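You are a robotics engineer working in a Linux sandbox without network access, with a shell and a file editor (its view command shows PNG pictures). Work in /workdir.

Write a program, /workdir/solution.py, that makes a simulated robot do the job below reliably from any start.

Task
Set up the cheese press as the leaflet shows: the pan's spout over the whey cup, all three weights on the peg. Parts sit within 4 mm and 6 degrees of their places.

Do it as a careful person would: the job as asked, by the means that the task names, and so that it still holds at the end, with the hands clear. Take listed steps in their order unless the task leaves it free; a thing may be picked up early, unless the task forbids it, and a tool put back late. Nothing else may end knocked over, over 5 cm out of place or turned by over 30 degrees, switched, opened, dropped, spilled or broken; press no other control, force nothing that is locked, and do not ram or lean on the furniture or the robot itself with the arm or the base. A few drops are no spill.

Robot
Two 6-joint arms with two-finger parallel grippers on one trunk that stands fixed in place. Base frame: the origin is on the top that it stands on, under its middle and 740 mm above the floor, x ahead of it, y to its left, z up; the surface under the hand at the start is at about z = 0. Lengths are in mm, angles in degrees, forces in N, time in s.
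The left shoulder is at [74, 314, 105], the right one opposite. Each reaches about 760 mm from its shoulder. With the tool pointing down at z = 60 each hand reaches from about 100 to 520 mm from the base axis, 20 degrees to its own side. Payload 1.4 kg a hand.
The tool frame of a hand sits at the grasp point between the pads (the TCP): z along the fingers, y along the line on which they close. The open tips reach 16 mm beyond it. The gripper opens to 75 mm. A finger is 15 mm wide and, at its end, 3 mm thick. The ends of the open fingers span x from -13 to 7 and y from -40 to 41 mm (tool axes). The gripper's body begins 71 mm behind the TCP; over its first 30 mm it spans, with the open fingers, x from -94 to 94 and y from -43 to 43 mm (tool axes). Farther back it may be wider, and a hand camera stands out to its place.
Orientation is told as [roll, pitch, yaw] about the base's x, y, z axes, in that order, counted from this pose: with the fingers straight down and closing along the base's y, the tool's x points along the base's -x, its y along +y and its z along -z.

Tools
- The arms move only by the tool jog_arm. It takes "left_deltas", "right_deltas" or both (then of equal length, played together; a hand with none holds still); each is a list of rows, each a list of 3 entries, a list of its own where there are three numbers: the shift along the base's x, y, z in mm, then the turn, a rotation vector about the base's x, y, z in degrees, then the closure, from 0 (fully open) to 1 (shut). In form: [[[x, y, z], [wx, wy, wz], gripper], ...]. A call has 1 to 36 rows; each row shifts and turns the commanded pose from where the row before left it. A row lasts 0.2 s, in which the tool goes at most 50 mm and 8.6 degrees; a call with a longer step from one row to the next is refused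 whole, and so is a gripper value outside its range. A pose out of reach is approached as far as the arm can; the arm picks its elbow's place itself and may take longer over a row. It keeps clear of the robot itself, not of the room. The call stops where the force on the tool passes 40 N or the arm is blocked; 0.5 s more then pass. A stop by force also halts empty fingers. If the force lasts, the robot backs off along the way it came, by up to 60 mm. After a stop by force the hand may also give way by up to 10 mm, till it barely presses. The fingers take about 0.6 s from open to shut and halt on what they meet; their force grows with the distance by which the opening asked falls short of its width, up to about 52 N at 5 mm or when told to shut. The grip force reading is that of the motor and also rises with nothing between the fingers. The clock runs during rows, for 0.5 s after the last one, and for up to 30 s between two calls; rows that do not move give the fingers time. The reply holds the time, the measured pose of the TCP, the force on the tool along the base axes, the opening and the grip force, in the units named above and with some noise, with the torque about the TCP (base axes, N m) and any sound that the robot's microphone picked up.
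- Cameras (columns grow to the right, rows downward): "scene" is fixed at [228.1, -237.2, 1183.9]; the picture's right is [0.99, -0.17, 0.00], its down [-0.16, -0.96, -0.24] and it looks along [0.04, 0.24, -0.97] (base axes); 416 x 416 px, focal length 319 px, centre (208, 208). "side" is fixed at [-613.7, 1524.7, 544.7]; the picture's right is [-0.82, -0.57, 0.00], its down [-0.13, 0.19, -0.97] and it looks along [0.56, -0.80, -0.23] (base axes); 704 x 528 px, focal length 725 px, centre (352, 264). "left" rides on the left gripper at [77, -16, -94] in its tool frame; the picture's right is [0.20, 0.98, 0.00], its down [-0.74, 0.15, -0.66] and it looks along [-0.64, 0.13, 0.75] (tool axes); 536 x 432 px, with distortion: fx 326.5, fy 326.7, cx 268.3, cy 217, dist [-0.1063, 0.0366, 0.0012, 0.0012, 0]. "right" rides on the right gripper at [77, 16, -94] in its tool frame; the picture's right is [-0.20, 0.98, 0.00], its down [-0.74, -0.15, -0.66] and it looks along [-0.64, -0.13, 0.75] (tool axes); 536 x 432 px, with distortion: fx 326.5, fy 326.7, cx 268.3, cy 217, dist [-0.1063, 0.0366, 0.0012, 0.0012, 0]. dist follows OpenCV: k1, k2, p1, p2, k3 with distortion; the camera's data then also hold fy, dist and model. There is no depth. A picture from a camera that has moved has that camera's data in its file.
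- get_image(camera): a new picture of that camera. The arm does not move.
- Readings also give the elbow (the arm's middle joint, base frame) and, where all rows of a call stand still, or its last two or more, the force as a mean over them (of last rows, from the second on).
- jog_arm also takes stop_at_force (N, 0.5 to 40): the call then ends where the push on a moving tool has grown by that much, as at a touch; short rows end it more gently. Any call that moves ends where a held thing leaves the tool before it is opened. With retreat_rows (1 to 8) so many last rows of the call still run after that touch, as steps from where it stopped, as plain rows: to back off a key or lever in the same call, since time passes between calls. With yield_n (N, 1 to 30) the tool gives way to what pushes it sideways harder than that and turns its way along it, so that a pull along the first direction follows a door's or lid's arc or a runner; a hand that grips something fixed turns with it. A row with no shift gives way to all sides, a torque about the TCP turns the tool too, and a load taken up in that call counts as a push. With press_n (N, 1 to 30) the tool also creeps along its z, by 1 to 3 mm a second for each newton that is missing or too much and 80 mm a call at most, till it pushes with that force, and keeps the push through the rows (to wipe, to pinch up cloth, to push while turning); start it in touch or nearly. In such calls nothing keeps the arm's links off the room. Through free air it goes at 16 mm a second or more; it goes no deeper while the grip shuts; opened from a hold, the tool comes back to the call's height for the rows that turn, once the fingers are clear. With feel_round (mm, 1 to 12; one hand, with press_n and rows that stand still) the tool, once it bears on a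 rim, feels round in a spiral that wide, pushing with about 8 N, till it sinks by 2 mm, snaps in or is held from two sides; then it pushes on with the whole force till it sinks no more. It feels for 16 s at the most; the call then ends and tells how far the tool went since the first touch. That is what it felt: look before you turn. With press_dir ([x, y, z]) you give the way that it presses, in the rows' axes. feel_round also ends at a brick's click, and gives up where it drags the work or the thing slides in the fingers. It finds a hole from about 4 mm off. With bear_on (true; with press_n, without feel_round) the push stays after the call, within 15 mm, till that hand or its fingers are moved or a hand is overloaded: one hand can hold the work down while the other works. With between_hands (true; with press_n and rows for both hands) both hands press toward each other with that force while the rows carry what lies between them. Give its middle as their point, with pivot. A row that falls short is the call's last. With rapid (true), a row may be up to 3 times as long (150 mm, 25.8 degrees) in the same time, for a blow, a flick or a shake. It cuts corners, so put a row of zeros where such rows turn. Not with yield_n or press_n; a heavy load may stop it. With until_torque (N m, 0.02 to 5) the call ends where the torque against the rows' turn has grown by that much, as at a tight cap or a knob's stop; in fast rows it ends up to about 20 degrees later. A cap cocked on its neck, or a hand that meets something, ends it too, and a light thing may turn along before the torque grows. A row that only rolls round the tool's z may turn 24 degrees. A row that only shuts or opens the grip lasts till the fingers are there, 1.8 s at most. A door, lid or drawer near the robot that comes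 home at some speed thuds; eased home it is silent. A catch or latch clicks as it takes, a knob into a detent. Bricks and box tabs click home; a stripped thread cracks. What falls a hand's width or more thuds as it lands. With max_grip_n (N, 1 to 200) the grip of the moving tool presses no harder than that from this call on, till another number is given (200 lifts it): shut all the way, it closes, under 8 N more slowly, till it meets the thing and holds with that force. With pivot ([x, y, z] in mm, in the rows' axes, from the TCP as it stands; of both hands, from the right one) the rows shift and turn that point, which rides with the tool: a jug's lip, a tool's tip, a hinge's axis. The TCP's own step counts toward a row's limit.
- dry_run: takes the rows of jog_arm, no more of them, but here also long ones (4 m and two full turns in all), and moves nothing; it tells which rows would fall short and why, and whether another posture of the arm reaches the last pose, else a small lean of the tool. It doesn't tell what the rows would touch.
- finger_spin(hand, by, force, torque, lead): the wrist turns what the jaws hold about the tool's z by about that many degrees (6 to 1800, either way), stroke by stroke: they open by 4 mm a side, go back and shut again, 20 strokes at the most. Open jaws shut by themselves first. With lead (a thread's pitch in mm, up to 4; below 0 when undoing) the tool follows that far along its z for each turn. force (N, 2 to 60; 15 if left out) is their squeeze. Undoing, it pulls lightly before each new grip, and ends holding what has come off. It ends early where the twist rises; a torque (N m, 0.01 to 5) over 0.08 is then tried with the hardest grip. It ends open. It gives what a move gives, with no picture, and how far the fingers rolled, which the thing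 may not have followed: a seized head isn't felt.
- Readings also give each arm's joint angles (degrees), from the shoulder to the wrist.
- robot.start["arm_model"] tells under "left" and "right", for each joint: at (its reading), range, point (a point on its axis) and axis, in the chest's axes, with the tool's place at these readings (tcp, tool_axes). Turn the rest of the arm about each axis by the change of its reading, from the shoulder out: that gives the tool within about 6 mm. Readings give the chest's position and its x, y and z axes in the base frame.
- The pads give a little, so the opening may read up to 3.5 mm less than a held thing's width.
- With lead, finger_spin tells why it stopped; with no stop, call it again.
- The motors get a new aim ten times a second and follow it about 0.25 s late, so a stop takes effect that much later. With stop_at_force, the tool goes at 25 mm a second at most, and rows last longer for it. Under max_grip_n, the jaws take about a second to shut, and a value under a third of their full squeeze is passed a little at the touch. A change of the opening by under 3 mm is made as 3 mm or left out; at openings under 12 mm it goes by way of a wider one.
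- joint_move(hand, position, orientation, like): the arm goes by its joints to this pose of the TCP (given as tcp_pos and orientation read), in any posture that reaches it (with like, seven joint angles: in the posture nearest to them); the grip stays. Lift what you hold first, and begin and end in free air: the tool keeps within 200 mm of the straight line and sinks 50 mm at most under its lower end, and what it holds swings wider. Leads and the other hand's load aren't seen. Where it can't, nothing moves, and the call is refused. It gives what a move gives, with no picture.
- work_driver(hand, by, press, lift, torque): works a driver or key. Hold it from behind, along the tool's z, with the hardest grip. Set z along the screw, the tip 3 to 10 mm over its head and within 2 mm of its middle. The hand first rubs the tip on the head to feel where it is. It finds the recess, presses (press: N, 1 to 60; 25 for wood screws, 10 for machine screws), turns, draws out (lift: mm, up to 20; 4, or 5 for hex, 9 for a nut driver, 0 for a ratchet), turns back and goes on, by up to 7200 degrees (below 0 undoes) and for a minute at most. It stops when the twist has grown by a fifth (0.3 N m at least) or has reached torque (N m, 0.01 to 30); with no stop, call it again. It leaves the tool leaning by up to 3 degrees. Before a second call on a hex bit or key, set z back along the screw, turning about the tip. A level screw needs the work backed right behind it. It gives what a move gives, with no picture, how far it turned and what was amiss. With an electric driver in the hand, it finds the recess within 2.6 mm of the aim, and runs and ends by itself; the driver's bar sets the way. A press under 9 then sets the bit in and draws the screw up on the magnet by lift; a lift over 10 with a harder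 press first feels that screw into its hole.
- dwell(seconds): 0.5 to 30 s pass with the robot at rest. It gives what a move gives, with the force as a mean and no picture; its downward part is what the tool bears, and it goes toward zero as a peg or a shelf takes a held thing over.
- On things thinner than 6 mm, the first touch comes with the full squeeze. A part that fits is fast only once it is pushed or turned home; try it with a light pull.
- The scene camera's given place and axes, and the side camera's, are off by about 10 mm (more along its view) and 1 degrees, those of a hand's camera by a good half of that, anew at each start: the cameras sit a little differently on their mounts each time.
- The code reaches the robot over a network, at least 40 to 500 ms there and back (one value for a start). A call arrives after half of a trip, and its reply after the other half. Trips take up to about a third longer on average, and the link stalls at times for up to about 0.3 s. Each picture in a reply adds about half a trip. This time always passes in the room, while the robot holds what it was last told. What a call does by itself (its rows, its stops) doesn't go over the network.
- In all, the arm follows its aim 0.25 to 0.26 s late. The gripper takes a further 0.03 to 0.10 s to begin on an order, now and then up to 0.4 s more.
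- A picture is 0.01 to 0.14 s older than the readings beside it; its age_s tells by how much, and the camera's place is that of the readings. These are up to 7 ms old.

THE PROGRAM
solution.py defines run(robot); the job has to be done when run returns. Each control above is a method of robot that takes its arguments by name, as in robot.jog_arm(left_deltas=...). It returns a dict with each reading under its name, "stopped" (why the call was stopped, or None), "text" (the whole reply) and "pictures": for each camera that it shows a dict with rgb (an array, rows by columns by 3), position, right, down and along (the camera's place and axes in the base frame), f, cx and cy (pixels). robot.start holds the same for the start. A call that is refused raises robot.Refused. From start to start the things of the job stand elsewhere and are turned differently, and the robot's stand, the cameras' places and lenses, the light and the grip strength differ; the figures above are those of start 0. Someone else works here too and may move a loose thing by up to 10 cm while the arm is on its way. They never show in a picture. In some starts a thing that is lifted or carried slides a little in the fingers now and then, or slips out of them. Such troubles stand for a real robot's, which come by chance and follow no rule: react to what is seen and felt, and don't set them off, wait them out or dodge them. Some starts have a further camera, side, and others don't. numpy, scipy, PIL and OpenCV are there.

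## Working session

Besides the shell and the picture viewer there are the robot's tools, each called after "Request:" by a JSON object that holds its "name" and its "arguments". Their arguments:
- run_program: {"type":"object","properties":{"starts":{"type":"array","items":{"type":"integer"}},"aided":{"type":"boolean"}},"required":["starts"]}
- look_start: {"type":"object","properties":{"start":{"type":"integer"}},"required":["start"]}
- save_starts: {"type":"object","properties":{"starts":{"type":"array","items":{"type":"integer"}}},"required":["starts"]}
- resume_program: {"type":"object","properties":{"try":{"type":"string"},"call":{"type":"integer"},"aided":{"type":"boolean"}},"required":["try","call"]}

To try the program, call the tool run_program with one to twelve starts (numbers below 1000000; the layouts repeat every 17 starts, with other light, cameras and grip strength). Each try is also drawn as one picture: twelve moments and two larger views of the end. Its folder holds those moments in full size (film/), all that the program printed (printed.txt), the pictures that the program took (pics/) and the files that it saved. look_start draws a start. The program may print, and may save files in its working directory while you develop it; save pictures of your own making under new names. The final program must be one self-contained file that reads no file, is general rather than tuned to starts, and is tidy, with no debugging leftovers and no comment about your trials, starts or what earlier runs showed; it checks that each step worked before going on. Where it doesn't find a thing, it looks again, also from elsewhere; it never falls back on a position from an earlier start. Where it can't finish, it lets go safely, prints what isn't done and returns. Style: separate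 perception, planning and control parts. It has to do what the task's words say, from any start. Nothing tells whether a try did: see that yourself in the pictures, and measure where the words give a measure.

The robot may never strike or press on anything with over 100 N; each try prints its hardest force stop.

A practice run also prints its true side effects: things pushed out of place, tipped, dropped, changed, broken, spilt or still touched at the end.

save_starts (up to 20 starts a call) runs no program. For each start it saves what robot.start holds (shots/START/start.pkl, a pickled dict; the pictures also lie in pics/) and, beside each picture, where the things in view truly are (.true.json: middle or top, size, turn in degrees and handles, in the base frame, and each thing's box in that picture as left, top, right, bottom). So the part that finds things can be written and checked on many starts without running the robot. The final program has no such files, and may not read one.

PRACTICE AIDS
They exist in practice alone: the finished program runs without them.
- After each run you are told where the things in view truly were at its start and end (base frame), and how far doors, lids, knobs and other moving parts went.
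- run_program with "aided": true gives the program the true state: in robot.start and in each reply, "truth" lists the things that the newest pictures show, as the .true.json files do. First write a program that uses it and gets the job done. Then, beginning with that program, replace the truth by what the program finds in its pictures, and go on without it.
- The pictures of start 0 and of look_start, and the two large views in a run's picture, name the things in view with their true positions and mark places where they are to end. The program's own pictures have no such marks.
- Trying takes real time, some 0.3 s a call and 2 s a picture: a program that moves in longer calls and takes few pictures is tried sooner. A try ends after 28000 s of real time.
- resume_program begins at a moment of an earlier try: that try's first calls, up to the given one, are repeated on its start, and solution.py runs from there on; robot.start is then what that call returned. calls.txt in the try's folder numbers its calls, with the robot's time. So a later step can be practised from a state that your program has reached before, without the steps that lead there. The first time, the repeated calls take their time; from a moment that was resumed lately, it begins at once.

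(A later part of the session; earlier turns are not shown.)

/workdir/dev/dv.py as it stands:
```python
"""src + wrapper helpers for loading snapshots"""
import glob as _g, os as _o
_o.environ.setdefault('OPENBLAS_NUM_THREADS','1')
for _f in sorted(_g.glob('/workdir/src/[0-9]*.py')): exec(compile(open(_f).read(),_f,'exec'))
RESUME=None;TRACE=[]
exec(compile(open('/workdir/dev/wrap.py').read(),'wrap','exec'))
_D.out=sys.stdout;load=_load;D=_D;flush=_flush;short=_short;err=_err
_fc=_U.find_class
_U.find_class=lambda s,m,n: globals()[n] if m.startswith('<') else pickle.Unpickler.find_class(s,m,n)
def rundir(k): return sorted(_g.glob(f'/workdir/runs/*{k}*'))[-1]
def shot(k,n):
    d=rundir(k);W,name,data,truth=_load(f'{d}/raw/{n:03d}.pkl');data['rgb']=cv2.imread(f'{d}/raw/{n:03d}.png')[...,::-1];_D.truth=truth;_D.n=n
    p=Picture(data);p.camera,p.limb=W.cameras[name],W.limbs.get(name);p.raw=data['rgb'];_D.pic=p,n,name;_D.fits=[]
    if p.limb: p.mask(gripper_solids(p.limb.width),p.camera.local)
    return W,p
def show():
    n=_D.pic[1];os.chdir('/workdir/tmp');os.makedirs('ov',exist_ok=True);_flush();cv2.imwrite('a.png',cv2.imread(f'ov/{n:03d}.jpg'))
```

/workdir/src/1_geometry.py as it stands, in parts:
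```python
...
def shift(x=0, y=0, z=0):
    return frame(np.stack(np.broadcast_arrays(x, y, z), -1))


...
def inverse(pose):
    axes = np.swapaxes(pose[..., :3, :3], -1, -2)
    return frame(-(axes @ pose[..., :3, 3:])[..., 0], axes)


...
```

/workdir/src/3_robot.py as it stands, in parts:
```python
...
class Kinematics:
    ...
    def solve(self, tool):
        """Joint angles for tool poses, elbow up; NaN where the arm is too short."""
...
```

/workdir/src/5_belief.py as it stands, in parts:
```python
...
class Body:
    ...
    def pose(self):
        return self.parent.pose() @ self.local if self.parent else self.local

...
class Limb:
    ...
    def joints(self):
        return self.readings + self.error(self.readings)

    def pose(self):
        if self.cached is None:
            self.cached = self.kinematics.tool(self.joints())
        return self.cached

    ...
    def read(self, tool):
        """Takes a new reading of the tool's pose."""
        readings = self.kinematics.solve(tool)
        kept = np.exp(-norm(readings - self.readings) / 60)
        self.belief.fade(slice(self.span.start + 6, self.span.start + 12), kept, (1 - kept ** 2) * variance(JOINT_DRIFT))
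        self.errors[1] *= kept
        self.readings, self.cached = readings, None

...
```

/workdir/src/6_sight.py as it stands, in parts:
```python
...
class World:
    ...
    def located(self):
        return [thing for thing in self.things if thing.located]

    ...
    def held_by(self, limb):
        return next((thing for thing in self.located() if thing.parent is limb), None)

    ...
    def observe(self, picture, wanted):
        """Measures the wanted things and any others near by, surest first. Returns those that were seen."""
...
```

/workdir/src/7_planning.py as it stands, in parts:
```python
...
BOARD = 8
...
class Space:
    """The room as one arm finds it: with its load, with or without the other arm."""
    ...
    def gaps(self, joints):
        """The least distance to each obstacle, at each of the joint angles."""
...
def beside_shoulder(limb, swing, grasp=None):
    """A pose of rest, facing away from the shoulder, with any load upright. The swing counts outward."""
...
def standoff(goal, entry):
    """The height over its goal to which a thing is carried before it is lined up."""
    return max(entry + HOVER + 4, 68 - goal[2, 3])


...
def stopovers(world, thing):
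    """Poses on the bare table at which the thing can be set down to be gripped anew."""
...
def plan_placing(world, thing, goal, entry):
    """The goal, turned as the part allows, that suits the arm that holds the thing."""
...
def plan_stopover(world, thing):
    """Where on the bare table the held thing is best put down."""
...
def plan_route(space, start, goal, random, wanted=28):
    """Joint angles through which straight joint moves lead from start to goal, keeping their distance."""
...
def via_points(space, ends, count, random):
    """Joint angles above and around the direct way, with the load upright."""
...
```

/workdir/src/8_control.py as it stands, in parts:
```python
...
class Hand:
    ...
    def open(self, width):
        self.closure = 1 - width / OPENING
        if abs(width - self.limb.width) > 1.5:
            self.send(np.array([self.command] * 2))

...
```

Request:
{"name": "run_program", "arguments": {"starts": [114,115,116,117,118,119,121,122,123,124,125,129], "aided": true}}

```text
start 114: the program ran to its end; ended at 1284 s after 890 calls; force stops 0; side effects: none; picture: runs/018_start114/film.png
truly, at the start (base frame, mm): cheese press base middle [349.0, 71.0, 27.0], turned -111.0 degrees; guide post middle [505.0, 550.0, 101.0], turned -90.0 degrees; guide post middle [505.0, 495.0, 101.0], turned -90.0 degrees; guide post middle [505.0, 440.0, 101.0], turned -90.0 degrees; guide post middle [505.0, 385.0, 101.0], turned -90.0 degrees; whey cup middle [261.0, -525.0, 26.0], turned -12.0 degrees; drip pan middle [225.0, -317.0, 18.0], turned 95.0 degrees; filled cheese mould middle [390.0, -271.0, 48.0], turned -172.0 degrees; round follower middle [430.0, -395.0, 27.0], turned -90.0 degrees; pusher block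 middle [373.0, -499.0, 31.0], turned -168.0 degrees; pressing plate middle [389.0, 452.0, 61.0], turned -90.0 degrees; iron weight middle [235.0, 320.0, 20.0], turned -89.0 degrees; iron weight middle [369.0, 301.0, 21.0], turned -127.0 degrees; iron weight middle [470.0, 313.0, 21.0], turned -90.0 degrees; right press board middle [345.0, -365.0, 4.0], turned -90.0 degrees; left press board middle [390.0, 425.0, 17.0], turned -90.0 degrees
truly, at the end (base frame, mm): cheese press base middle [349.0, 71.0, 27.0], turned -111.0 degrees; guide post middle [330.0, 194.0, 113.0], turned -141.0 degrees; guide post middle [279.0, 60.0, 113.0], turned -156.0 degrees; guide post middle [446.0, 150.0, 113.0], turned -131.0 degrees; guide post middle [394.0, 16.0, 113.0], turned -141.0 degrees; whey cup middle [315.0, -14.0, 26.0], turned 126.0 degrees; drip pan middle [352.0, 80.0, 60.0], turned -111.0 degrees; filled cheese mould middle [362.0, 107.0, 96.0], turned -145.0 degrees; round follower middle [363.0, 106.0, 129.0], turned -21.0 degrees; pusher block middle [363.0, 105.0, 145.0], turned -79.0 degrees; pressing plate middle [362.0, 104.0, 220.0], turned -111.0 degrees; iron weight middle [363.0, 105.0, 247.0], turned -171.0 degrees; iron weight middle [362.0, 105.0, 221.0], turned -168.0 degrees; iron weight middle [362.0, 105.0, 195.0], turned -92.0 degrees; right press board middle [345.0, -365.0, 4.0], turned -90.0 degrees; left press board middle [390.0, 425.0, 17.0], turned -90.0 degrees
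The cheese press is set up.

start 115: the program ran to its end; ended at 1022 s after 705 calls; force stops 0; side effects: none; picture: runs/018_start115/film.png
truly, at the start (base frame, mm): cheese press base middle [317.0, 67.0, 27.0], turned -101.0 degrees; guide post middle [505.0, 550.0, 101.0], turned -90.0 degrees; guide post middle [505.0, 495.0, 101.0], turned -90.0 degrees; guide post middle [505.0, 440.0, 101.0], turned -90.0 degrees; guide post middle [505.0, 385.0, 101.0], turned -90.0 degrees; whey cup middle [418.0, -497.0, 28.0], turned 165.0 degrees; drip pan middle [218.0, -287.0, 18.0], turned -109.0 degrees; filled cheese mould middle [401.0, -276.0, 48.0], turned -94.0 degrees; round follower middle [408.0, -376.0, 27.0], turned -99.0 degrees; pusher block middle [232.0, -496.0, 31.0], turned 20.0 degrees; pressing plate middle [274.0, 469.0, 61.0], turned 20.0 degrees; iron weight middle [290.0, 313.0, 21.0], turned -90.0 degrees; iron weight middle [446.0, 419.0, 21.0], turned 174.0 degrees; iron weight middle [470.0, 313.0, 21.0], turned -90.0 degrees; right press board middle [321.0, -356.0, 4.0], turned -94.0 degrees; left press board middle [390.0, 425.0, 17.0], turned -90.0 degrees
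truly, at the end (base frame, mm): cheese press base middle [317.0, 67.0, 27.0], turned -101.0 degrees; guide post middle [277.0, 185.0, 113.0], turned -147.0 degrees; guide post middle [250.0, 43.0, 113.0], turned -171.0 degrees; guide post middle [398.0, 162.0, 113.0], turned -130.0 degrees; guide post middle [372.0, 21.0, 113.0], turned -140.0 degrees; whey cup middle [301.0, -22.0, 26.0], turned -82.0 degrees; drip pan middle [318.0, 77.0, 60.0], turned -103.0 degrees; filled cheese mould middle [325.0, 101.0, 96.0], turned -38.0 degrees; round follower middle [325.0, 103.0, 129.0], turned -31.0 degrees; pusher block middle [324.0, 104.0, 145.0], turned 147.0 degrees; pressing plate middle [323.0, 103.0, 220.0], turned -101.0 degrees; iron weight middle [323.0, 102.0, 247.0], turned -156.0 degrees; iron weight middle [324.0, 103.0, 221.0], turned 128.0 degrees; iron weight middle [324.0, 103.0, 195.0], turned -136.0 degrees; right press board middle [321.0, -356.0, 4.0], turned -94.0 degrees; left press board middle [390.0, 425.0, 17.0], turned -90.0 degrees
The cheese press is set up.

start 116: the program ran to its end; ended at 920 s after 879 calls; force stops 0; side effects: none; picture: runs/018_start116/film.png
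truly, at the start (base frame, mm): cheese press base middle [342.0, 150.0, 27.0], turned -170.0 degrees; guide post middle [505.0, 550.0, 101.0], turned -90.0 degrees; guide post middle [505.0, 495.0, 101.0], turned -90.0 degrees; guide post middle [505.0, 440.0, 101.0], turned -90.0 degrees; guide post middle [505.0, 385.0, 101.0], turned -90.0 degrees; whey cup middle [207.0, -502.0, 28.0], turned 177.0 degrees; drip pan middle [268.0, -363.0, 18.0], turned 89.0 degrees; filled cheese mould middle [408.0, -274.0, 48.0], turned 6.0 degrees; round follower middle [417.0, -470.0, 27.0], turned 109.0 degrees; pusher block middle [305.0, -521.0, 31.0], turned -121.0 degrees; pressing plate middle [330.0, 470.0, 61.0], turned -90.0 degrees; iron weight middle [452.0, 399.0, 21.0], turned -2.0 degrees; iron weight middle [258.0, 320.0, 21.0], turned -39.0 degrees; iron weight middle [470.0, 313.0, 21.0], turned -90.0 degrees; right press board middle [329.0, -385.0, 4.0], turned -92.0 degrees; left press board middle [390.0, 425.0, 17.0], turned -90.0 degrees
truly, at the end (base frame, mm): cheese press base middle [342.0, 150.0, 27.0], turned -170.0 degrees; guide post middle [296.0, 205.0, 113.0], turned -140.0 degrees; guide post middle [318.0, 83.0, 113.0], turned -150.0 degrees; guide post middle [438.0, 231.0, 113.0], turned -119.0 degrees; guide post middle [460.0, 109.0, 113.0], turned -125.0 degrees; whey cup middle [253.0, 134.0, 26.0], turned -107.0 degrees; drip pan middle [351.0, 152.0, 60.0], turned -169.0 degrees; filled cheese mould middle [379.0, 160.0, 96.0], turned 70.0 degrees; round follower middle [379.0, 160.0, 129.0], turned -176.0 degrees; pusher block middle [379.0, 159.0, 145.0], turned -22.0 degrees; pressing plate middle [379.0, 157.0, 220.0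], turned -170.0 degrees; iron weight middle [379.0, 156.0, 221.0], turned -36.0 degrees; iron weight middle [379.0, 156.0, 247.0], turned -113.0 degrees; iron weight middle [378.0, 157.0, 195.0], turned -50.0 degrees; right press board middle [329.0, -385.0, 4.0], turned -92.0 degrees; left press board middle [390.0, 425.0, 17.0], turned -90.0 degrees
Not in place: follower

start 117: the program ran to its end; ended at 853 s after 782 calls; force stops 0; side effects: none; picture: runs/018_start117/film.png
truly, at the start (base frame, mm): cheese press base middle [326.0, 71.0, 27.0], turned -103.0 degrees; guide post middle [505.0, 550.0, 101.0], turned -90.0 degrees; guide post middle [505.0, 495.0, 101.0], turned -90.0 degrees; guide post middle [505.0, 440.0, 101.0], turned -90.0 degrees; guide post middle [505.0, 385.0, 101.0], turned -90.0 degrees; whey cup middle [293.0, -474.0, 28.0], turned 20.0 degrees; drip pan middle [257.0, -218.0, 18.0], turned 116.0 degrees; filled cheese mould middle [420.0, -280.0, 48.0], turned -90.0 degrees; round follower middle [432.0, -494.0, 27.0], turned 61.0 degrees; pusher block middle [293.0, -392.0, 31.0], turned -70.0 degrees; pressing plate middle [330.0, 470.0, 61.0], turned -90.0 degrees; iron weight middle [260.0, 307.0, 21.0], turned 122.0 degrees; iron weight middle [385.0, 297.0, 21.0], turned -98.0 degrees; iron weight middle [470.0, 313.0, 21.0], turned -90.0 degrees; right press board middle [345.0, -365.0, 4.0], turned -90.0 degrees; left press board middle [390.0, 425.0, 17.0], turned -90.0 degrees
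truly, at the end (base frame, mm): cheese press base middle [326.0, 71.0, 27.0], turned -103.0 degrees; guide post middle [290.0, 190.0, 113.0], turned -148.0 degrees; guide post middle [257.0, 50.0, 113.0], turned -173.0 degrees; guide post middle [410.0, 162.0, 113.0], turned -133.0 degrees; guide post middle [378.0, 23.0, 113.0], turned -143.0 degrees; whey cup middle [305.0, -17.0, 26.0], turned 138.0 degrees; drip pan middle [328.0, 80.0, 60.0], turned -103.0 degrees; filled cheese mould middle [336.0, 107.0, 96.0], turned -38.0 degrees; round follower middle [335.0, 108.0, 129.0], turned 129.0 degrees; pusher block middle [334.0, 108.0, 145.0], turned 23.0 degrees; pressing plate middle [335.0, 107.0, 220.0], turned -102.0 degrees; iron weight middle [334.0, 106.0, 247.0], turned 45.0 degrees; iron weight middle [335.0, 107.0, 221.0], turned -96.0 degrees; iron weight middle [334.0, 107.0, 195.0], turned -108.0 degrees; right press board middle [345.0, -365.0, 4.0], turned -90.0 degrees; left press board middle [390.0, 425.0, 17.0], turned -90.0 degrees
The cheese press is set up.

start 118: the program ran to its end; ended at 1165 s after 840 calls; force stops 0; side effects: none; picture: runs/018_start118/film.png
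truly, at the start (base frame, mm): cheese press base middle [246.0, 102.0, 27.0], turned -122.0 degrees; guide post middle [505.0, 550.0, 101.0], turned -90.0 degrees; guide post middle [505.0, 495.0, 101.0], turned -90.0 degrees; guide post middle [505.0, 440.0, 101.0], turned -90.0 degrees; guide post middle [505.0, 385.0, 101.0], turned -90.0 degrees; whey cup middle [268.0, -490.0, 28.0], turned 81.0 degrees; drip pan middle [257.0, -214.0, 18.0], turned -61.0 degrees; filled cheese mould middle [411.0, -234.0, 48.0], turned -178.0 degrees; round follower middle [448.0, -485.0, 27.0], turned -173.0 degrees; pusher block middle [183.0, -462.0, 28.0], turned 26.0 degrees; pressing plate middle [286.0, 470.0, 61.0], turned -156.0 degrees; iron weight middle [290.0, 313.0, 21.0], turned -90.0 degrees; iron weight middle [380.0, 313.0, 21.0], turned -90.0 degrees; iron weight middle [469.0, 289.0, 21.0], turned -140.0 degrees; right press board middle [345.0, -365.0, 4.0], turned -90.0 degrees; left press board middle [390.0, 425.0, 17.0], turned -90.0 degrees
truly, at the end (base frame, mm): cheese press base middle [246.0, 102.0, 27.0], turned -122.0 degrees; guide post middle [252.0, 227.0, 113.0], turned -133.0 degrees; guide post middle [176.0, 106.0, 113.0], turned -177.0 degrees; guide post middle [357.0, 160.0, 113.0], turned -133.0 degrees; guide post middle [280.0, 39.0, 113.0], turned -147.0 degrees; whey cup middle [197.0, 26.0, 26.0], turned -173.0 degrees; drip pan middle [250.0, 111.0, 60.0], turned -123.0 degrees; filled cheese mould middle [266.0, 135.0, 96.0], turned -120.0 degrees; round follower middle [267.0, 136.0, 129.0], turned -86.0 degrees; pusher block middle [267.0, 135.0, 145.0], turned -145.0 degrees; pressing plate middle [267.0, 132.0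, 220.0], turned 58.0 degrees; iron weight middle [267.0, 131.0, 247.0], turned -70.0 degrees; iron weight middle [267.0, 131.0, 221.0], turned -104.0 degrees; iron weight middle [267.0, 133.0, 195.0], turned -179.0 degrees; right press board middle [345.0, -365.0, 4.0], turned -90.0 degrees; left press board middle [390.0, 425.0, 17.0], turned -90.0 degrees
The cheese press is set up.

start 119: the program ran to its end; ended at 887 s after 796 calls; force stops 0; side effects: none; picture: runs/018_start119/film.png
truly, at the start (base frame, mm): cheese press base middle [297.0, 138.0, 27.0], turned -8.0 degrees; guide post middle [504.0, 553.0, 101.0], turned -90.0 degrees; guide post middle [504.0, 498.0, 101.0], turned -90.0 degrees; guide post middle [504.0, 443.0, 101.0], turned -90.0 degrees; guide post middle [504.0, 388.0, 101.0], turned -90.0 degrees; whey cup middle [231.0, -482.0, 28.0], turned -23.0 degrees; drip pan middle [267.0, -210.0, 18.0], turned -114.0 degrees; filled cheese mould middle [429.0, -242.0, 48.0], turned -159.0 degrees; round follower middle [430.0, -395.0, 27.0], turned -90.0 degrees; pusher block middle [322.0, -391.0, 31.0], turned 161.0 degrees; pressing plate middle [329.0, 472.0, 61.0], turned -90.0 degrees; iron weight middle [226.0, 312.0, 18.0], turned 40.0 degrees; iron weight middle [313.0, 291.0, 21.0], turned -180.0 degrees; iron weight middle [469.0, 316.0, 21.0], turned -90.0 degrees; right press board middle [345.0, -365.0, 4.0], turned -90.0 degrees; left press board middle [389.0, 427.0, 17.0], turned -90.0 degrees
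truly, at the end (base frame, mm): cheese press base middle [297.0, 138.0, 27.0], turned -8.0 degrees; guide post middle [198.0, 214.0, 113.0], turned -138.0 degrees; guide post middle [182.0, 91.0, 113.0], turned -178.0 degrees; guide post middle [340.0, 195.0, 113.0], turned -128.0 degrees; guide post middle [324.0, 72.0, 113.0], turned -139.0 degrees; whey cup middle [389.0, 127.0, 26.0], turned 149.0 degrees; drip pan middle [288.0, 137.0, 60.0], turned -9.0 degrees; filled cheese mould middle [262.0, 143.0, 96.0], turned -100.0 degrees; round follower middle [263.0, 144.0, 129.0], turned 6.0 degrees; pusher block middle [263.0, 143.0, 145.0], turned -90.0 degrees; pressing plate middle [262.0, 143.0, 220.0], turned 173.0 degrees; iron weight middle [217.0, 312.0, 17.0], turned 40.0 degrees; iron weight middle [262.0, 143.0, 221.0], turned -164.0 degrees; iron weight middle [261.0, 143.0, 195.0], turned -99.0 degrees; right press board middle [345.0, -365.0, 4.0], turned -90.0 degrees; left press board middle [389.0, 427.0, 17.0], turned -90.0 degrees
Stopped: the weight is not in its place: the weight lies badly in the hand.
Not in place: weight

start 121: the program ran to its end; ended at 823 s after 789 calls; force stops 0; side effects: none; picture: runs/018_start121/film.png
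truly, at the start (base frame, mm): cheese press base middle [333.0, 94.0, 27.0], turned 176.0 degrees; guide post middle [503.0, 552.0, 101.0], turned -89.0 degrees; guide post middle [504.0, 497.0, 101.0], turned -89.0 degrees; guide post middle [505.0, 442.0, 101.0], turned -89.0 degrees; guide post middle [506.0, 387.0, 101.0], turned -89.0 degrees; whey cup middle [295.0, -484.0, 28.0], turned -174.0 degrees; drip pan middle [238.0, -339.0, 18.0], turned 61.0 degrees; filled cheese mould middle [402.0, -284.0, 48.0], turned -86.0 degrees; round follower middle [419.0, -398.0, 27.0], turned -86.0 degrees; pusher block middle [180.0, -511.0, 28.0], turned -109.0 degrees; pressing plate middle [357.0, 476.0, 61.0], turned -86.0 degrees; iron weight middle [250.0, 316.0, 21.0], turned -59.0 degrees; iron weight middle [388.0, 294.0, 21.0], turned -21.0 degrees; iron weight middle [472.0, 314.0, 21.0], turned -89.0 degrees; right press board middle [333.0, -374.0, 4.0], turned -86.0 degrees; left press board middle [390.0, 425.0, 17.0], turned -89.0 degrees
truly, at the end (base frame, mm): cheese press base middle [333.0, 94.0, 27.0], turned 176.0 degrees; guide post middle [302.0, 158.0, 113.0], turned -150.0 degrees; guide post middle [293.0, 35.0, 113.0], turned -158.0 degrees; guide post middle [445.0, 149.0, 113.0], turned -134.0 degrees; guide post middle [437.0, 26.0, 113.0], turned -134.0 degrees; whey cup middle [242.0, 101.0, 26.0], turned -136.0 degrees; drip pan middle [341.0, 93.0, 60.0], turned 177.0 degrees; filled cheese mould middle [368.0, 93.0, 96.0], turned -47.0 degrees; round follower middle [370.0, 93.0, 129.0], turned -23.0 degrees; pusher block middle [370.0, 93.0, 145.0], turned 32.0 degrees; pressing plate middle [369.0, 92.0, 220.0], turned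 176.0 degrees; iron weight middle [369.0, 93.0, 247.0], turned -161.0 degrees; iron weight middle [369.0, 91.0, 221.0], turned -64.0 degrees; iron weight middle [370.0, 92.0, 195.0], turned -101.0 degrees; right press board middle [333.0, -374.0, 4.0], turned -86.0 degrees; left press board middle [390.0, 425.0, 17.0], turned -89.0 degrees
The cheese press is set up.

start 122: the program ran to its end; ended at 1164 s after 1086 calls; force stops 0; side effects: none; picture: runs/018_start122/film.png
truly, at the start (base frame, mm): cheese press base middle [330.0, 217.0, 27.0], turned -171.0 degrees; guide post middle [482.0, 638.0, 101.0], turned -90.0 degrees; guide post middle [481.0, 583.0, 101.0], turned -90.0 degrees; guide post middle [481.0, 528.0, 101.0], turned -90.0 degrees; guide post middle [481.0, 473.0, 101.0], turned -90.0 degrees; whey cup middle [182.0, -383.0, 25.0], turned -25.0 degrees; drip pan middle [207.0, -218.0, 18.0], turned -106.0 degrees; filled cheese mould middle [432.0, -182.0, 48.0], turned -174.0 degrees; round follower middle [430.0, -295.0, 27.0], turned -90.0 degrees; pusher block middle [408.0, -389.0, 31.0], turned -171.0 degrees; pressing plate middle [327.0, 574.0, 61.0], turned 5.0 degrees; iron weight middle [265.0, 402.0, 21.0], turned -90.0 degrees; iron weight middle [355.0, 402.0, 21.0], turned -90.0 degrees; iron weight middle [445.0, 401.0, 21.0], turned -90.0 degrees; right press board middle [345.0, -265.0, 4.0], turned -90.0 degrees; left press board middle [366.0, 514.0, 17.0], turned -90.0 degrees
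truly, at the end (base frame, mm): cheese press base middle [330.0, 217.0, 27.0], turned -171.0 degrees; guide post middle [285.0, 272.0, 113.0], turned -130.0 degrees; guide post middle [305.0, 149.0, 113.0], turned -160.0 degrees; guide post middle [427.0, 295.0, 113.0], turned -130.0 degrees; guide post middle [447.0, 173.0, 113.0], turned -136.0 degrees; whey cup middle [240.0, 201.0, 26.0], turned -151.0 degrees; drip pan middle [340.0, 219.0, 60.0], turned -170.0 degrees; filled cheese mould middle [366.0, 222.0, 96.0], turned -81.0 degrees; round follower middle [368.0, 222.0, 129.0], turned -30.0 degrees; pusher block middle [368.0, 223.0, 145.0], turned -116.0 degrees; pressing plate middle [367.0, 222.0, 220.0], turned 9.0 degrees; iron weight middle [366.0, 222.0, 247.0], turned -93.0 degrees; iron weight middle [368.0, 222.0, 221.0], turned -125.0 degrees; iron weight middle [368.0, 222.0, 195.0], turned -125.0 degrees; right press board middle [345.0, -265.0, 4.0], turned -90.0 degrees; left press board middle [366.0, 514.0, 17.0], turned -90.0 degrees
The cheese press is set up.

start 123: the program ran to its end; ended at 997 s after 923 calls; force stops 0; side effects: none; picture: runs/018_start123/film.png
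truly, at the start (base frame, mm): cheese press base middle [363.0, 83.0, 27.0], turned -95.0 degrees; guide post middle [482.0, 548.0, 101.0], turned -87.0 degrees; guide post middle [485.0, 493.0, 101.0], turned -87.0 degrees; guide post middle [488.0, 438.0, 101.0], turned -87.0 degrees; guide post middle [490.0, 383.0, 101.0], turned -87.0 degrees; whey cup middle [255.0, -470.0, 28.0], turned -90.0 degrees; drip pan middle [237.0, -329.0, 18.0], turned 84.0 degrees; filled cheese mould middle [420.0, -280.0, 48.0], turned -90.0 degrees; round follower middle [430.0, -395.0, 27.0], turned -90.0 degrees; pusher block middle [377.0, -512.0, 31.0], turned 82.0 degrees; pressing plate middle [344.0, 465.0, 61.0], turned 12.0 degrees; iron weight middle [279.0, 301.0, 21.0], turned -87.0 degrees; iron weight middle [359.0, 320.0, 21.0], turned 87.0 degrees; iron weight middle [459.0, 309.0, 21.0], turned -87.0 degrees; right press board middle [345.0, -365.0, 4.0], turned -90.0 degrees; left press board middle [373.0, 417.0, 17.0], turned -87.0 degrees
truly, at the end (base frame, mm): cheese press base middle [363.0, 83.0, 27.0], turned -96.0 degrees; guide post middle [312.0, 197.0, 113.0], turned -141.0 degrees; guide post middle [298.0, 54.0, 113.0], turned -157.0 degrees; guide post middle [435.0, 185.0, 113.0], turned -125.0 degrees; guide post middle [422.0, 42.0, 113.0], turned -136.0 degrees; whey cup middle [354.0, -7.0, 26.0], turned 44.0 degrees; drip pan middle [363.0, 94.0, 60.0], turned -96.0 degrees; filled cheese mould middle [366.0, 120.0, 96.0], turned -39.0 degrees; round follower middle [368.0, 120.0, 129.0], turned -23.0 degrees; pusher block middle [368.0, 119.0, 145.0], turned 177.0 degrees; pressing plate middle [367.0, 119.0, 220.0], turned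 -95.0 degrees; iron weight middle [367.0, 119.0, 247.0], turned -74.0 degrees; iron weight middle [367.0, 119.0, 221.0], turned 71.0 degrees; iron weight middle [367.0, 120.0, 195.0], turned -124.0 degrees; right press board middle [345.0, -365.0, 4.0], turned -90.0 degrees; left press board middle [373.0, 417.0, 17.0], turned -87.0 degrees
The cheese press is set up.

start 124: the program ran to its end; ended at 1095 s after 856 calls; force stops 0; side effects: none; picture: runs/018_start124/film.png
truly, at the start (base frame, mm): cheese press base middle [350.0, 171.0, 27.0], turned 159.0 degrees; guide post middle [511.0, 607.0, 101.0], turned -92.0 degrees; guide post middle [509.0, 552.0, 101.0], turned -92.0 degrees; guide post middle [508.0, 497.0, 101.0], turned -92.0 degrees; guide post middle [506.0, 442.0, 101.0], turned -92.0 degrees; whey cup middle [317.0, -440.0, 28.0], turned -160.0 degrees; drip pan middle [231.0, -260.0, 18.0], turned 131.0 degrees; filled cheese mould middle [409.0, -183.0, 48.0], turned -147.0 degrees; round follower middle [430.0, -345.0, 27.0], turned -90.0 degrees; pusher block middle [465.0, -451.0, 31.0], turned -91.0 degrees; pressing plate middle [334.0, 532.0, 61.0], turned -92.0 degrees; iron weight middle [232.0, 371.0, 20.0], turned -60.0 degrees; iron weight middle [368.0, 357.0, 21.0], turned -1.0 degrees; iron weight middle [447.0, 355.0, 21.0], turned -12.0 degrees; right press board middle [345.0, -315.0, 4.0], turned -90.0 degrees; left press board middle [392.0, 485.0, 17.0], turned -92.0 degrees
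truly, at the end (base frame, mm): cheese press base middle [350.0, 171.0, 27.0], turned 159.0 degrees; guide post middle [340.0, 241.0, 113.0], turned -132.0 degrees; guide post middle [295.0, 125.0, 113.0], turned -165.0 degrees; guide post middle [474.0, 189.0, 113.0], turned -136.0 degrees; guide post middle [429.0, 74.0, 113.0], turned -138.0 degrees; whey cup middle [265.0, 203.0, 26.0], turned -42.0 degrees; drip pan middle [359.0, 167.0, 60.0], turned 158.0 degrees; filled cheese mould middle [385.0, 157.0, 96.0], turned -122.0 degrees; round follower middle [386.0, 159.0, 129.0], turned -37.0 degrees; pusher block middle [386.0, 159.0, 145.0], turned -23.0 degrees; pressing plate middle [383.0, 157.0, 220.0], turned 159.0 degrees; iron weight middle [232.0, 371.0, 20.0], turned -60.0 degrees; iron weight middle [368.0, 357.0, 21.0], turned -1.0 degrees; iron weight middle [446.0, 356.0, 21.0], turned -12.0 degrees; right press board middle [345.0, -315.0, 4.0], turned -90.0 degrees; left press board middle [392.0, 485.0, 17.0], turned -92.0 degrees
Stopped: the weight is not in its place: no route.
Not in place: weight, weight, weight

start 125: the program ran to its end; ended at 1002 s after 867 calls; force stops 0; side effects: none; picture: runs/018_start125/film.png
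truly, at the start (base frame, mm): cheese press base middle [246.0, 127.0, 27.0], turned -172.0 degrees; guide post middle [500.0, 552.0, 101.0], turned -89.0 degrees; guide post middle [501.0, 497.0, 101.0], turned -89.0 degrees; guide post middle [502.0, 442.0, 101.0], turned -89.0 degrees; guide post middle [502.0, 387.0, 101.0], turned -89.0 degrees; whey cup middle [325.0, -268.0, 28.0], turned -14.0 degrees; drip pan middle [186.0, -210.0, 17.0], turned 97.0 degrees; filled cheese mould middle [294.0, -400.0, 48.0], turned -95.0 degrees; round follower middle [428.0, -405.0, 27.0], turned -90.0 degrees; pusher block middle [431.0, -488.0, 31.0], turned 83.0 degrees; pressing plate middle [307.0, 466.0, 61.0], turned 95.0 degrees; iron weight middle [257.0, 295.0, 21.0], turned -63.0 degrees; iron weight middle [356.0, 303.0, 21.0], turned -1.0 degrees; iron weight middle [441.0, 295.0, 21.0], turned -66.0 degrees; right press board middle [343.0, -375.0, 4.0], turned -90.0 degrees; left press board middle [387.0, 426.0, 17.0], turned -89.0 degrees
truly, at the end (base frame, mm): cheese press base middle [246.0, 127.0, 27.0], turned -172.0 degrees; guide post middle [203.0, 184.0, 113.0], turned -146.0 degrees; guide post middle [220.0, 60.0, 113.0], turned -180.0 degrees; guide post middle [345.0, 202.0, 113.0], turned -127.0 degrees; guide post middle [362.0, 80.0, 113.0], turned -127.0 degrees; whey cup middle [156.0, 115.0, 26.0], turned -20.0 degrees; drip pan middle [256.0, 128.0, 60.0], turned -171.0 degrees; filled cheese mould middle [282.0, 133.0, 96.0], turned -9.0 degrees; round follower middle [282.0, 134.0, 129.0], turned -8.0 degrees; pusher block middle [282.0, 133.0, 145.0], turned 170.0 degrees; pressing plate middle [282.0, 132.0, 220.0], turned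 8.0 degrees; iron weight middle [281.0, 131.0, 247.0], turned -46.0 degrees; iron weight middle [282.0, 131.0, 221.0], turned 6.0 degrees; iron weight middle [281.0, 131.0, 195.0], turned -84.0 degrees; right press board middle [343.0, -375.0, 4.0], turned -90.0 degrees; left press board middle [387.0, 426.0, 17.0], turned -89.0 degrees
The cheese press is set up.

start 129: the program ran to its end; ended at 918 s after 811 calls; force stops 0; side effects: none; picture: runs/018_start129/film.png
truly, at the start (base frame, mm): cheese press base middle [398.0, 53.0, 27.0], turned -93.0 degrees; guide post middle [500.0, 542.0, 101.0], turned -90.0 degrees; guide post middle [500.0, 487.0, 101.0], turned -90.0 degrees; guide post middle [500.0, 432.0, 101.0], turned -90.0 degrees; guide post middle [499.0, 377.0, 101.0], turned -90.0 degrees; whey cup middle [198.0, -492.0, 28.0], turned -162.0 degrees; drip pan middle [229.0, -202.0, 18.0], turned 128.0 degrees; filled cheese mould middle [408.0, -260.0, 48.0], turned 160.0 degrees; round follower middle [405.0, -381.0, 27.0], turned -89.0 degrees; pusher block middle [343.0, -513.0, 28.0], turned -180.0 degrees; pressing plate middle [311.0, 441.0, 61.0], turned -8.0 degrees; iron weight middle [245.0, 290.0, 21.0], turned 156.0 degrees; iron weight middle [374.0, 305.0, 21.0], turned -90.0 degrees; iron weight middle [464.0, 305.0, 21.0], turned -90.0 degrees; right press board middle [320.0, -352.0, 4.0], turned -89.0 degrees; left press board middle [384.0, 417.0, 17.0], turned -90.0 degrees
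truly, at the end (base frame, mm): cheese press base middle [398.0, 53.0, 27.0], turned -93.0 degrees; guide post middle [343.0, 165.0, 113.0], turned -149.0 degrees; guide post middle [334.0, 21.0, 113.0], turned -158.0 degrees; guide post middle [467.0, 158.0, 113.0], turned -122.0 degrees; guide post middle [458.0, 14.0, 113.0], turned -138.0 degrees; whey cup middle [392.0, -39.0, 26.0], turned -24.0 degrees; drip pan middle [397.0, 62.0, 60.0], turned -94.0 degrees; filled cheese mould middle [399.0, 89.0, 96.0], turned -157.0 degrees; round follower middle [401.0, 90.0, 129.0], turned -31.0 degrees; pusher block middle [401.0, 90.0, 145.0], turned -71.0 degrees; pressing plate middle [401.0, 90.0, 220.0], turned -96.0 degrees; iron weight middle [400.0, 89.0, 247.0], turned -171.0 degrees; iron weight middle [400.0, 90.0, 221.0], turned -150.0 degrees; iron weight middle [400.0, 91.0, 195.0], turned -129.0 degrees; right press board middle [320.0, -352.0, 4.0], turned -89.0 degrees; left press board middle [385.0, 417.0, 17.0], turned -90.0 degrees
The cheese press is set up.
```

```bash
cd /workdir && cat > dev/rep.sh <<'E'
#!/bin/bash
# rep.sh NNN : troubles per start
for d in /workdir/runs/$1_start*; do echo "== ${d##*start} $(grep '^end' $d/out.txt) $(grep '^final' $d/out.txt)"; grep -E '^(TROUBLE|search|set_aside|Traceback|.* ! |  lower -> )' $d/out.txt | sed 's/TROUBLE in //' | cut -c1-${W:-170} | uniq -c | head -${N:-10}; done
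E
chmod +x dev/rep.sh; dev/rep.sh 018
```

```text
== 114 end #889 t1283 real2268 cpu185 final pos0.5z20 pos0.6z20 pos0.2z20 pos0.4z20 cup1.3z6 pan0.7z50y0 mou1.9z56 fol1.3z110 blo0.9z122 pla1.1z168y0 wei0.9z234 wei0.1z208 wei0.1z182
      1   lower -> False
      1 place: OutOfReach('no route') @['place', 'travel', 'route', 'plan_route']
      1 place: Trouble('the weight lies badly in the hand') @['place', 'plan_placing']
      1 set_aside wei #741 t1090
      2   lower -> False
== 115 end #704 t1022 real1842 cpu161 final pos0.4z20 pos1.2z20 pos0.6z20 pos1.1z20 cup1.7z6 pan0.0z50y-2 mou2.1z56 fol1.0z110 blo1.2z122 pla1.0z168y0 wei1.3z234 wei0.2z208 wei0.2z182
== 116 end #878 t919 real1907 cpu173 final pos0.3z20 pos0.3z20 pos1.1z20 pos1.3z20 cup1.1z6 pan1.2z50y1 mou3.8z56 fol3.8z110 blo2.9z122 pla1.2z168y0 wei1.1z208 wei1.1z234 wei0.7z182
      1   lower -> False
== 117 end #781 t852 real1699 cpu156 final pos0.7z20 pos0.7z20 pos1.1z20 pos0.7z20 cup1.2z6 pan0.8z50y0 mou1.8z56 fol1.6z110 blo1.5z122 pla0.9z168y1 wei0.6z234 wei0.9z208 wei0.5z182
      1   lower -> False
== 118 end #839 t1164 real2090 cpu172 final pos1.1z20 pos1.9z20 pos1.5z20 pos0.2z20 cup1.7z6 pan0.9z50y-1 mou2.1z56 fol3.5z110 blo2.6z122 pla1.9z168y0 wei2.6z234 wei2.6z208 wei1.7z182
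      2 rest: OutOfReach('no route') @['rest', 'route', 'plan_route']
      1 set_aside fol #210 t333
      1   lower -> False
== 119 end #795 t887 real1822 cpu165 final pos0.5z20 pos1.3z20 pos1.0z20 pos0.6z20 cup2.2z6 pan2.2z50y-1 mou1.1z56 fol2.3z110 blo2.1z122 pla1.1z168y1 wei174.5z4t10 wei1.1z208 wei0.2z182
      2 place: Trouble('the weight lies badly in the hand') @['place', 'plan_placing']
      1 set_aside wei #768 t856
      1 place: Trouble('the weight lies badly in the hand') @['place', 'plan_placing']
      1 set_aside wei #769 t858
      1 place: Trouble('the weight lies badly in the hand') @['place', 'plan_placing']
      1 set_aside wei #770 t860
      1 place: Trouble('the weight lies badly in the hand') @['place', 'plan_placing']
      1 set_aside wei #771 t861
      1 place: Trouble('the weight lies badly in the hand') @['place', 'plan_placing']
      1 set_aside wei #772 t863
== 121 end #788 t822 real1672 cpu143 final pos0.3z20 pos0.5z20 pos0.9z20 pos1.4z20 cup0.7z6 pan2.0z50y1 mou2.1z56 fol1.7z110 blo1.7z122 pla0.7z168y0 wei1.6z234 wei0.6z208 wei0.8z182
== 122 end #1085 t1164 real2213 cpu189 final pos0.7z20 pos1.3z20 pos0.5z20 pos0.3z20 cup1.7z6 pan0.9z50y1 mou0.7z56 fol2.1z110 blo2.0z122 pla1.2z168y0 wei0.7z234 wei2.1z208 wei2.1z182
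      1   #40 ! stopped in row 7 (right hand): the held thing left the tool; the commanded pose is now the measured one ['stopped in row 7 (right hand): the held thing left the t
      1 pick: Stopped('the right arm stopped: stopped in row 7 (right hand): the held thing left the tool; the commanded pose is now the measured one') @['pick', 'settle', 'glide
      1 search cup #42 t85
      1   #259 ! stopped in row 6 (left hand): the held thing left the tool; the commanded pose is now the measured one ['stopped in row 6 (left hand): the held thing left the to
      1 pick: Stopped('the left arm stopped: stopped in row 6 (left hand): the held thing left the tool; the commanded pose is now the measured one') @['pick', 'settle', 'glide',
      1 search mou #261 t328
      1   #748 ! stopped in row 5 (left hand): the held thing left the tool; the commanded pose is now the measured one ['stopped in row 5 (left hand): the held thing left the to
      1 place: Stopped('the left arm stopped: stopped in row 5 (left hand): the held thing left the tool; the commanded pose is now the measured one') @['place', 'travel', 'route
      1 search pla #750 t835
      1   #1002 ! stopped in row 7 (left hand): the held thing left the tool; the commanded pose is now the measured one ['stopped in row 7 (left hand): the held thing left the t
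== 123 end #922 t997 real1953 cpu171 final pos0.8z20 pos0.4z20 pos1.2z20 pos1.3z20 cup1.1z6 pan1.5z50y0 mou1.1z56 fol1.4z110 blo1.2z122 pla0.4z168y1 wei0.4z234 wei0.4z208 wei0.7z182
      1 pick: Missing('the follower was not in sight') @['pick', 'expect']
      1 search fol #190 t249
      1   #672 ! stopped in row 7 (left hand): the held thing left the tool; the commanded pose is now the measured one ['stopped in row 7 (left hand): the held thing left the to
      1 pick: Stopped('the left arm stopped: stopped in row 7 (left hand): the held thing left the tool; the commanded pose is now the measured one') @['pick', 'settle', 'glide',
      1 search wei #674 t754
== 124 end #855 t1094 real2124 cpu221 final pos1.1z20 pos0.9z20 pos1.1z20 pos0.2z20 cup0.9z6 pan1.0z50y-1 mou1.3z56 fol2.2z110 blo2.2z122 pla1.4z168y0 wei261.8z7t16 wei199.7z8 wei207.5z8
      2 place: Trouble('the weight lies badly in the hand') @['place', 'plan_placing']
      1 set_aside wei #828 t992
      1 place: OutOfReach('no route') @['place', 'travel', 'route', 'plan_route']
      1 set_aside wei #831 t1006
      1 place: OutOfReach('no route') @['place', 'travel', 'route', 'plan_route']
      1 set_aside wei #832 t1019
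      1 place: OutOfReach('no route') @['place', 'travel', 'route', 'plan_route']
      1 set_aside wei #833 t1028
      1 place: OutOfReach('no route') @['place', 'travel', 'route', 'plan_route']
      1 set_aside wei #834 t1037
== 125 end #866 t1002 real1950 cpu178 final pos1.0z20 pos0.8z20 pos1.5z20 pos0.7z20 cup1.0z6 pan0.1z50y1 mou0.9z56 fol1.9z110 blo0.9z122 pla0.2z168y0 wei1.6z234 wei1.1z208 wei1.6z182
      2   lower -> False
== 129 end #810 t918 real1837 cpu158 final pos1.3z20t1 pos0.3z20 pos1.4z20t1 pos0.3z20 cup1.4z6 pan1.5z50y-1 mou1.0z56 fol1.2z110 blo1.2z122 pla1.2z168y-3 wei0.5z234 wei0.6z208 wei1.6z182
```

```bash
cd /workdir/runs && awk '/^fit wei/{f++} f==3' 018_start119/out.txt | cut -c1-190 | head -24; echo; awk '/^fit wei/{f++} f==1' 018_start124/out.txt | cut -c1-190 | head -34;  echo; awk '/^fit wei/{f++} f==2' 018_start114/out.txt | grep -v ' mv \|see ' | cut -c1-190 | head -30
```

```text
fit wei #753 t832
pick wei #753 t832
  #754 open l (75,) -> w74.5 f0.1
  #756 t842 mv l v40 n3 d228 to[216 302  85] off[ 2.9  0.8 -0.4] 0.7deg F[-1  0  0] 
  #757 see l: wei70/143d2[12,-3,1|12/12]
  #759 t847 mv l v12 n4 d31 to[227 306  54] off[ 0.9  0.1 -0.2] 0.5deg F[ 0 -1  2] 
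  #760 see l: wei73/166d1[12,-3,1|12/12]
  #762 t849 mv l v12 n4 d31 to[237 309  24] off[-0.2 -0.7  0.3] 0.4deg F[ 0 -1  1] 
  #763 shut l (60,) -> w54.3 f51.6
  #765 t853 mv l v12 n4 d38 to[237 309  61] off[-2.6 -0.  -0.8] 0.5deg F[ 1 -1 -7] 
  #766 see l: wei64/180d2[11,-3,2|11/12]
  move left goal [160. -95.   0.] value -0.42 lean 10 grasp [ 0.  0. 18.] held [-0.5 -0.4 16.7]
place wei #766 t853
TROUBLE in place: Trouble('the weight lies badly in the hand') @['place', 'plan_placing']
recover  #766 t853
place wei #767 t855
TROUBLE in place: Trouble('the weight lies badly in the hand') @['place', 'plan_placing']
recover  #767 t855
set_aside wei #768 t856
place wei #768 t856
TROUBLE in place: Trouble('the weight lies badly in the hand') @['place', 'plan_placing']
recover  #768 t856
set_aside wei #769 t858
place wei #769 t858

fit wei #811 t968
pick wei #811 t968
  #812 open l (75,) -> w74.5 f0.0
  #814 t977 mv l v40 n4 d266 to[404 343  77] off[-0.5  0.3  2. ] 0.5deg F[1 2 2] 
  #815 see l: wei69/144d2[-2,-3,1|0/0] wei76/146d1[-3,-4,1|1/0]
  #817 t980 mv l v12 n4 d34 to[424 347  51] off[ 0.1  0.6 -1.7] 0.5deg F[-4 -1 -1] 
  #818 see l: wei76/211d1[-2,-3,1|0/0] wei76/164d0[-3,-4,1|1/0]
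  #820 t983 mv l v12 n4 d30 to[444 351  27] off[-0.6 -1.5  2.6] 0.5deg F[-2  0  1] 
  #822 t985 mv l v12 n1 d3 to[444 351  27] off[-0.2 -0.1 -0.8] 0.1deg F[-2  0  1] 
  #823 shut l (60,) -> w55.1 f55.2
  #825 t989 mv l v12 n4 d38 to[444 351  64] off[-3.5 -0.2 -2.6] 1.0deg F[ 1  0 -6] 
  #826 see l: wei73/94d1[-2,-3,1|0/0] wei78/223d1[-2,-4,0|1/1]
  move left goal [381.9 154.  181.9] value 1.25 lean 40 grasp [ 0.  0. 18.] held [-0.6 -0.2 17.6]
place wei #826 t989
TROUBLE in place: Trouble('the weight lies badly in the hand') @['place', 'plan_placing']
recover  #826 t989
place wei #827 t991
TROUBLE in place: Trouble('the weight lies badly in the hand') @['place', 'plan_placing']
recover  #827 t991
set_aside wei #828 t992
place wei #828 t992
rest right #828 t992
  #830 t997 mv r v40 n1 d401 to[ 257 -372  215] off[ 1.3  0.6 -1.5] 0.5deg F[0 0 1] 
rest right #830 t997
TROUBLE in place: OutOfReach('no route') @['place', 'travel', 'route', 'plan_route']
recover  #830 t997
set_aside wei #831 t1006
place wei #831 t1006
rest right #831 t1006
TROUBLE in place: OutOfReach('no route') @['place', 'travel', 'route', 'plan_route']
recover  #831 t1006
set_aside wei #832 t1019
place wei #832 t1019
rest right #832 t1019

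fit wei #668 t976
pick wei #668 t976
  #669 open l (75,) -> w75.1 f0.1
  #678 shut l (60,) -> w55.5 f55.9
  move left goal [371.7 102.2 208. ] value 1.72 lean 40 grasp [ 0.  0. 18.] held [-0.9  0.1 17.9]
place wei #683 t999
line_up wei #685 t1006
  doubt 2.06 z1.95
watch right #685 t1006
  #685 open r (75,) -> w75.1 f0.1
  doubt 0.52 z0.40
lower wei #699 t1021
  lower misfit [0.4 0.6 0.3]
release wei bas #717 t1040
  #720 open l (70,) -> w69.6 f0.1
  fit misfit [3.  1.5 0.1]
```

```bash
cd /workdir && cat > tmp/t.py <<'E'
exec(open('/workdir/dev/dv.py').read())
W,p=shot('018_start124',826);L=W.limbs['left'];R=W.limbs['right'];th=W.held_by(L);W.observe(p,[th])
R.readings=R.kinematics.solve(beside_shoulder(R,20))-R.errors[0];R.cached=None
stop=plan_stopover(W,th);print(stop[:3,3],[s[:2,3] for s in stopovers(W,th)])
t=plan_placing(W,th,stop,BOARD);tool=stop@shift(z=standoff(stop,BOARD))@t@inverse(th.local);q=L.kinematics.solve(tool)
sp=Space(W,L,other_at=R.joints());print(L.joints(),q);print(sp.gaps(np.array([L.joints(),q])));print([short(t) for t in W.located() if t.parent is not L]);print(W.things[0].pose()[:3,3])
for k in range(3):
  nodes=via_points(sp,np.array([L.joints(),q]),500,W.random);g=sp.gaps(nodes);print(len(nodes),(g.min(1)>17).sum(),(g.min(1)>8).sum())
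  try: print(plan_route(sp,L.joints(),q,W.random))
  except Trouble as e: print(e)
E
python3 tmp/t.py; grep -B12 -A3 'TROUBLE in rest' runs/018_start118/out.txt | cut -c1-150 | head -40
```

```text
  #826 see l: wei73/94d1[-2,-3,1|0/0] wei78/223d1[-2,-4,0|1/1]
[265. -65.   0.] [array([280.,  -5.]), array([220.,  10.]), array([340., -20.]), array([265., -65.]), array([205., -50.]), array([325., -80.]), array([175.,  55.]), array([160.,  -5.])]
[ -6.8   3.  122.2  16.3  92.3   2.3] [ 60.7   8.  111.1  21.6  90.3   0.7]
[[43.3 60.  52.  52.  56.6 60.  60.  40.2 52.6 60.  60.  60.  60.  60.  60.  24.9 60.  49.9 60.  60.  60.  60. ]
 [60.  60.  52.  52.  60.  60.  60.  60.  60.  60.  60.  60.  60.  60.  60.  60.  60.  60.  60.  60.  60.  60. ]]
['bas', 'pla', 'mou', 'pan', 'fol', 'cup', 'pos', 'blo', 'wei', 'wei', 'pos', 'pos', 'pos', 'pos']
[381.5 154.3  -0.1]
498 225 254
no route
498 210 250
no route
498 228 261
no route
  #202 t306 mv r v12 n1 d2 to[ 428 -499   35] off[-0.9  0.7 -0.6] 0.4deg F[ 4 -1  0] 
  #203 shut r (40,) -> w20.7 f35.5
  #205 t312 mv r v12 n4 d38 to[ 427 -499   73] off[-0.  -0.3 -2. ] 0.2deg F[ 2  0 -2] 
  #206 see r: fol68/244d1[-19,-13,-3|1/0]
  move right goal [268.5 127.4 111. ] value 2.21 lean 30 grasp [ 0.  0. 30.] held [-0.4  0.2 29.6]
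place fol #206 t312
  #208 t321 mv r v26 n3 d656 to[269 128 181] off[ 1.5 -0.8  2.6] 0.4deg F[-2 -4 -2] 
line_up fol #208 t321
  doubt 2.33 z2.07
watch left #208 t321
  watch -> False
rest left #208 t321
TROUBLE in rest: OutOfReach('no route') @['rest', 'route', 'plan_route']
recover  #208 t321
place fol #209 t327
line_up fol #209 t327
  doubt 3.03 z2.55
watch left #209 t327
  watch -> False
rest left #209 t327
TROUBLE in rest: OutOfReach('no route') @['rest', 'route', 'plan_route']
recover  #209 t327
set_aside fol #210 t333
place fol #210 t333
```

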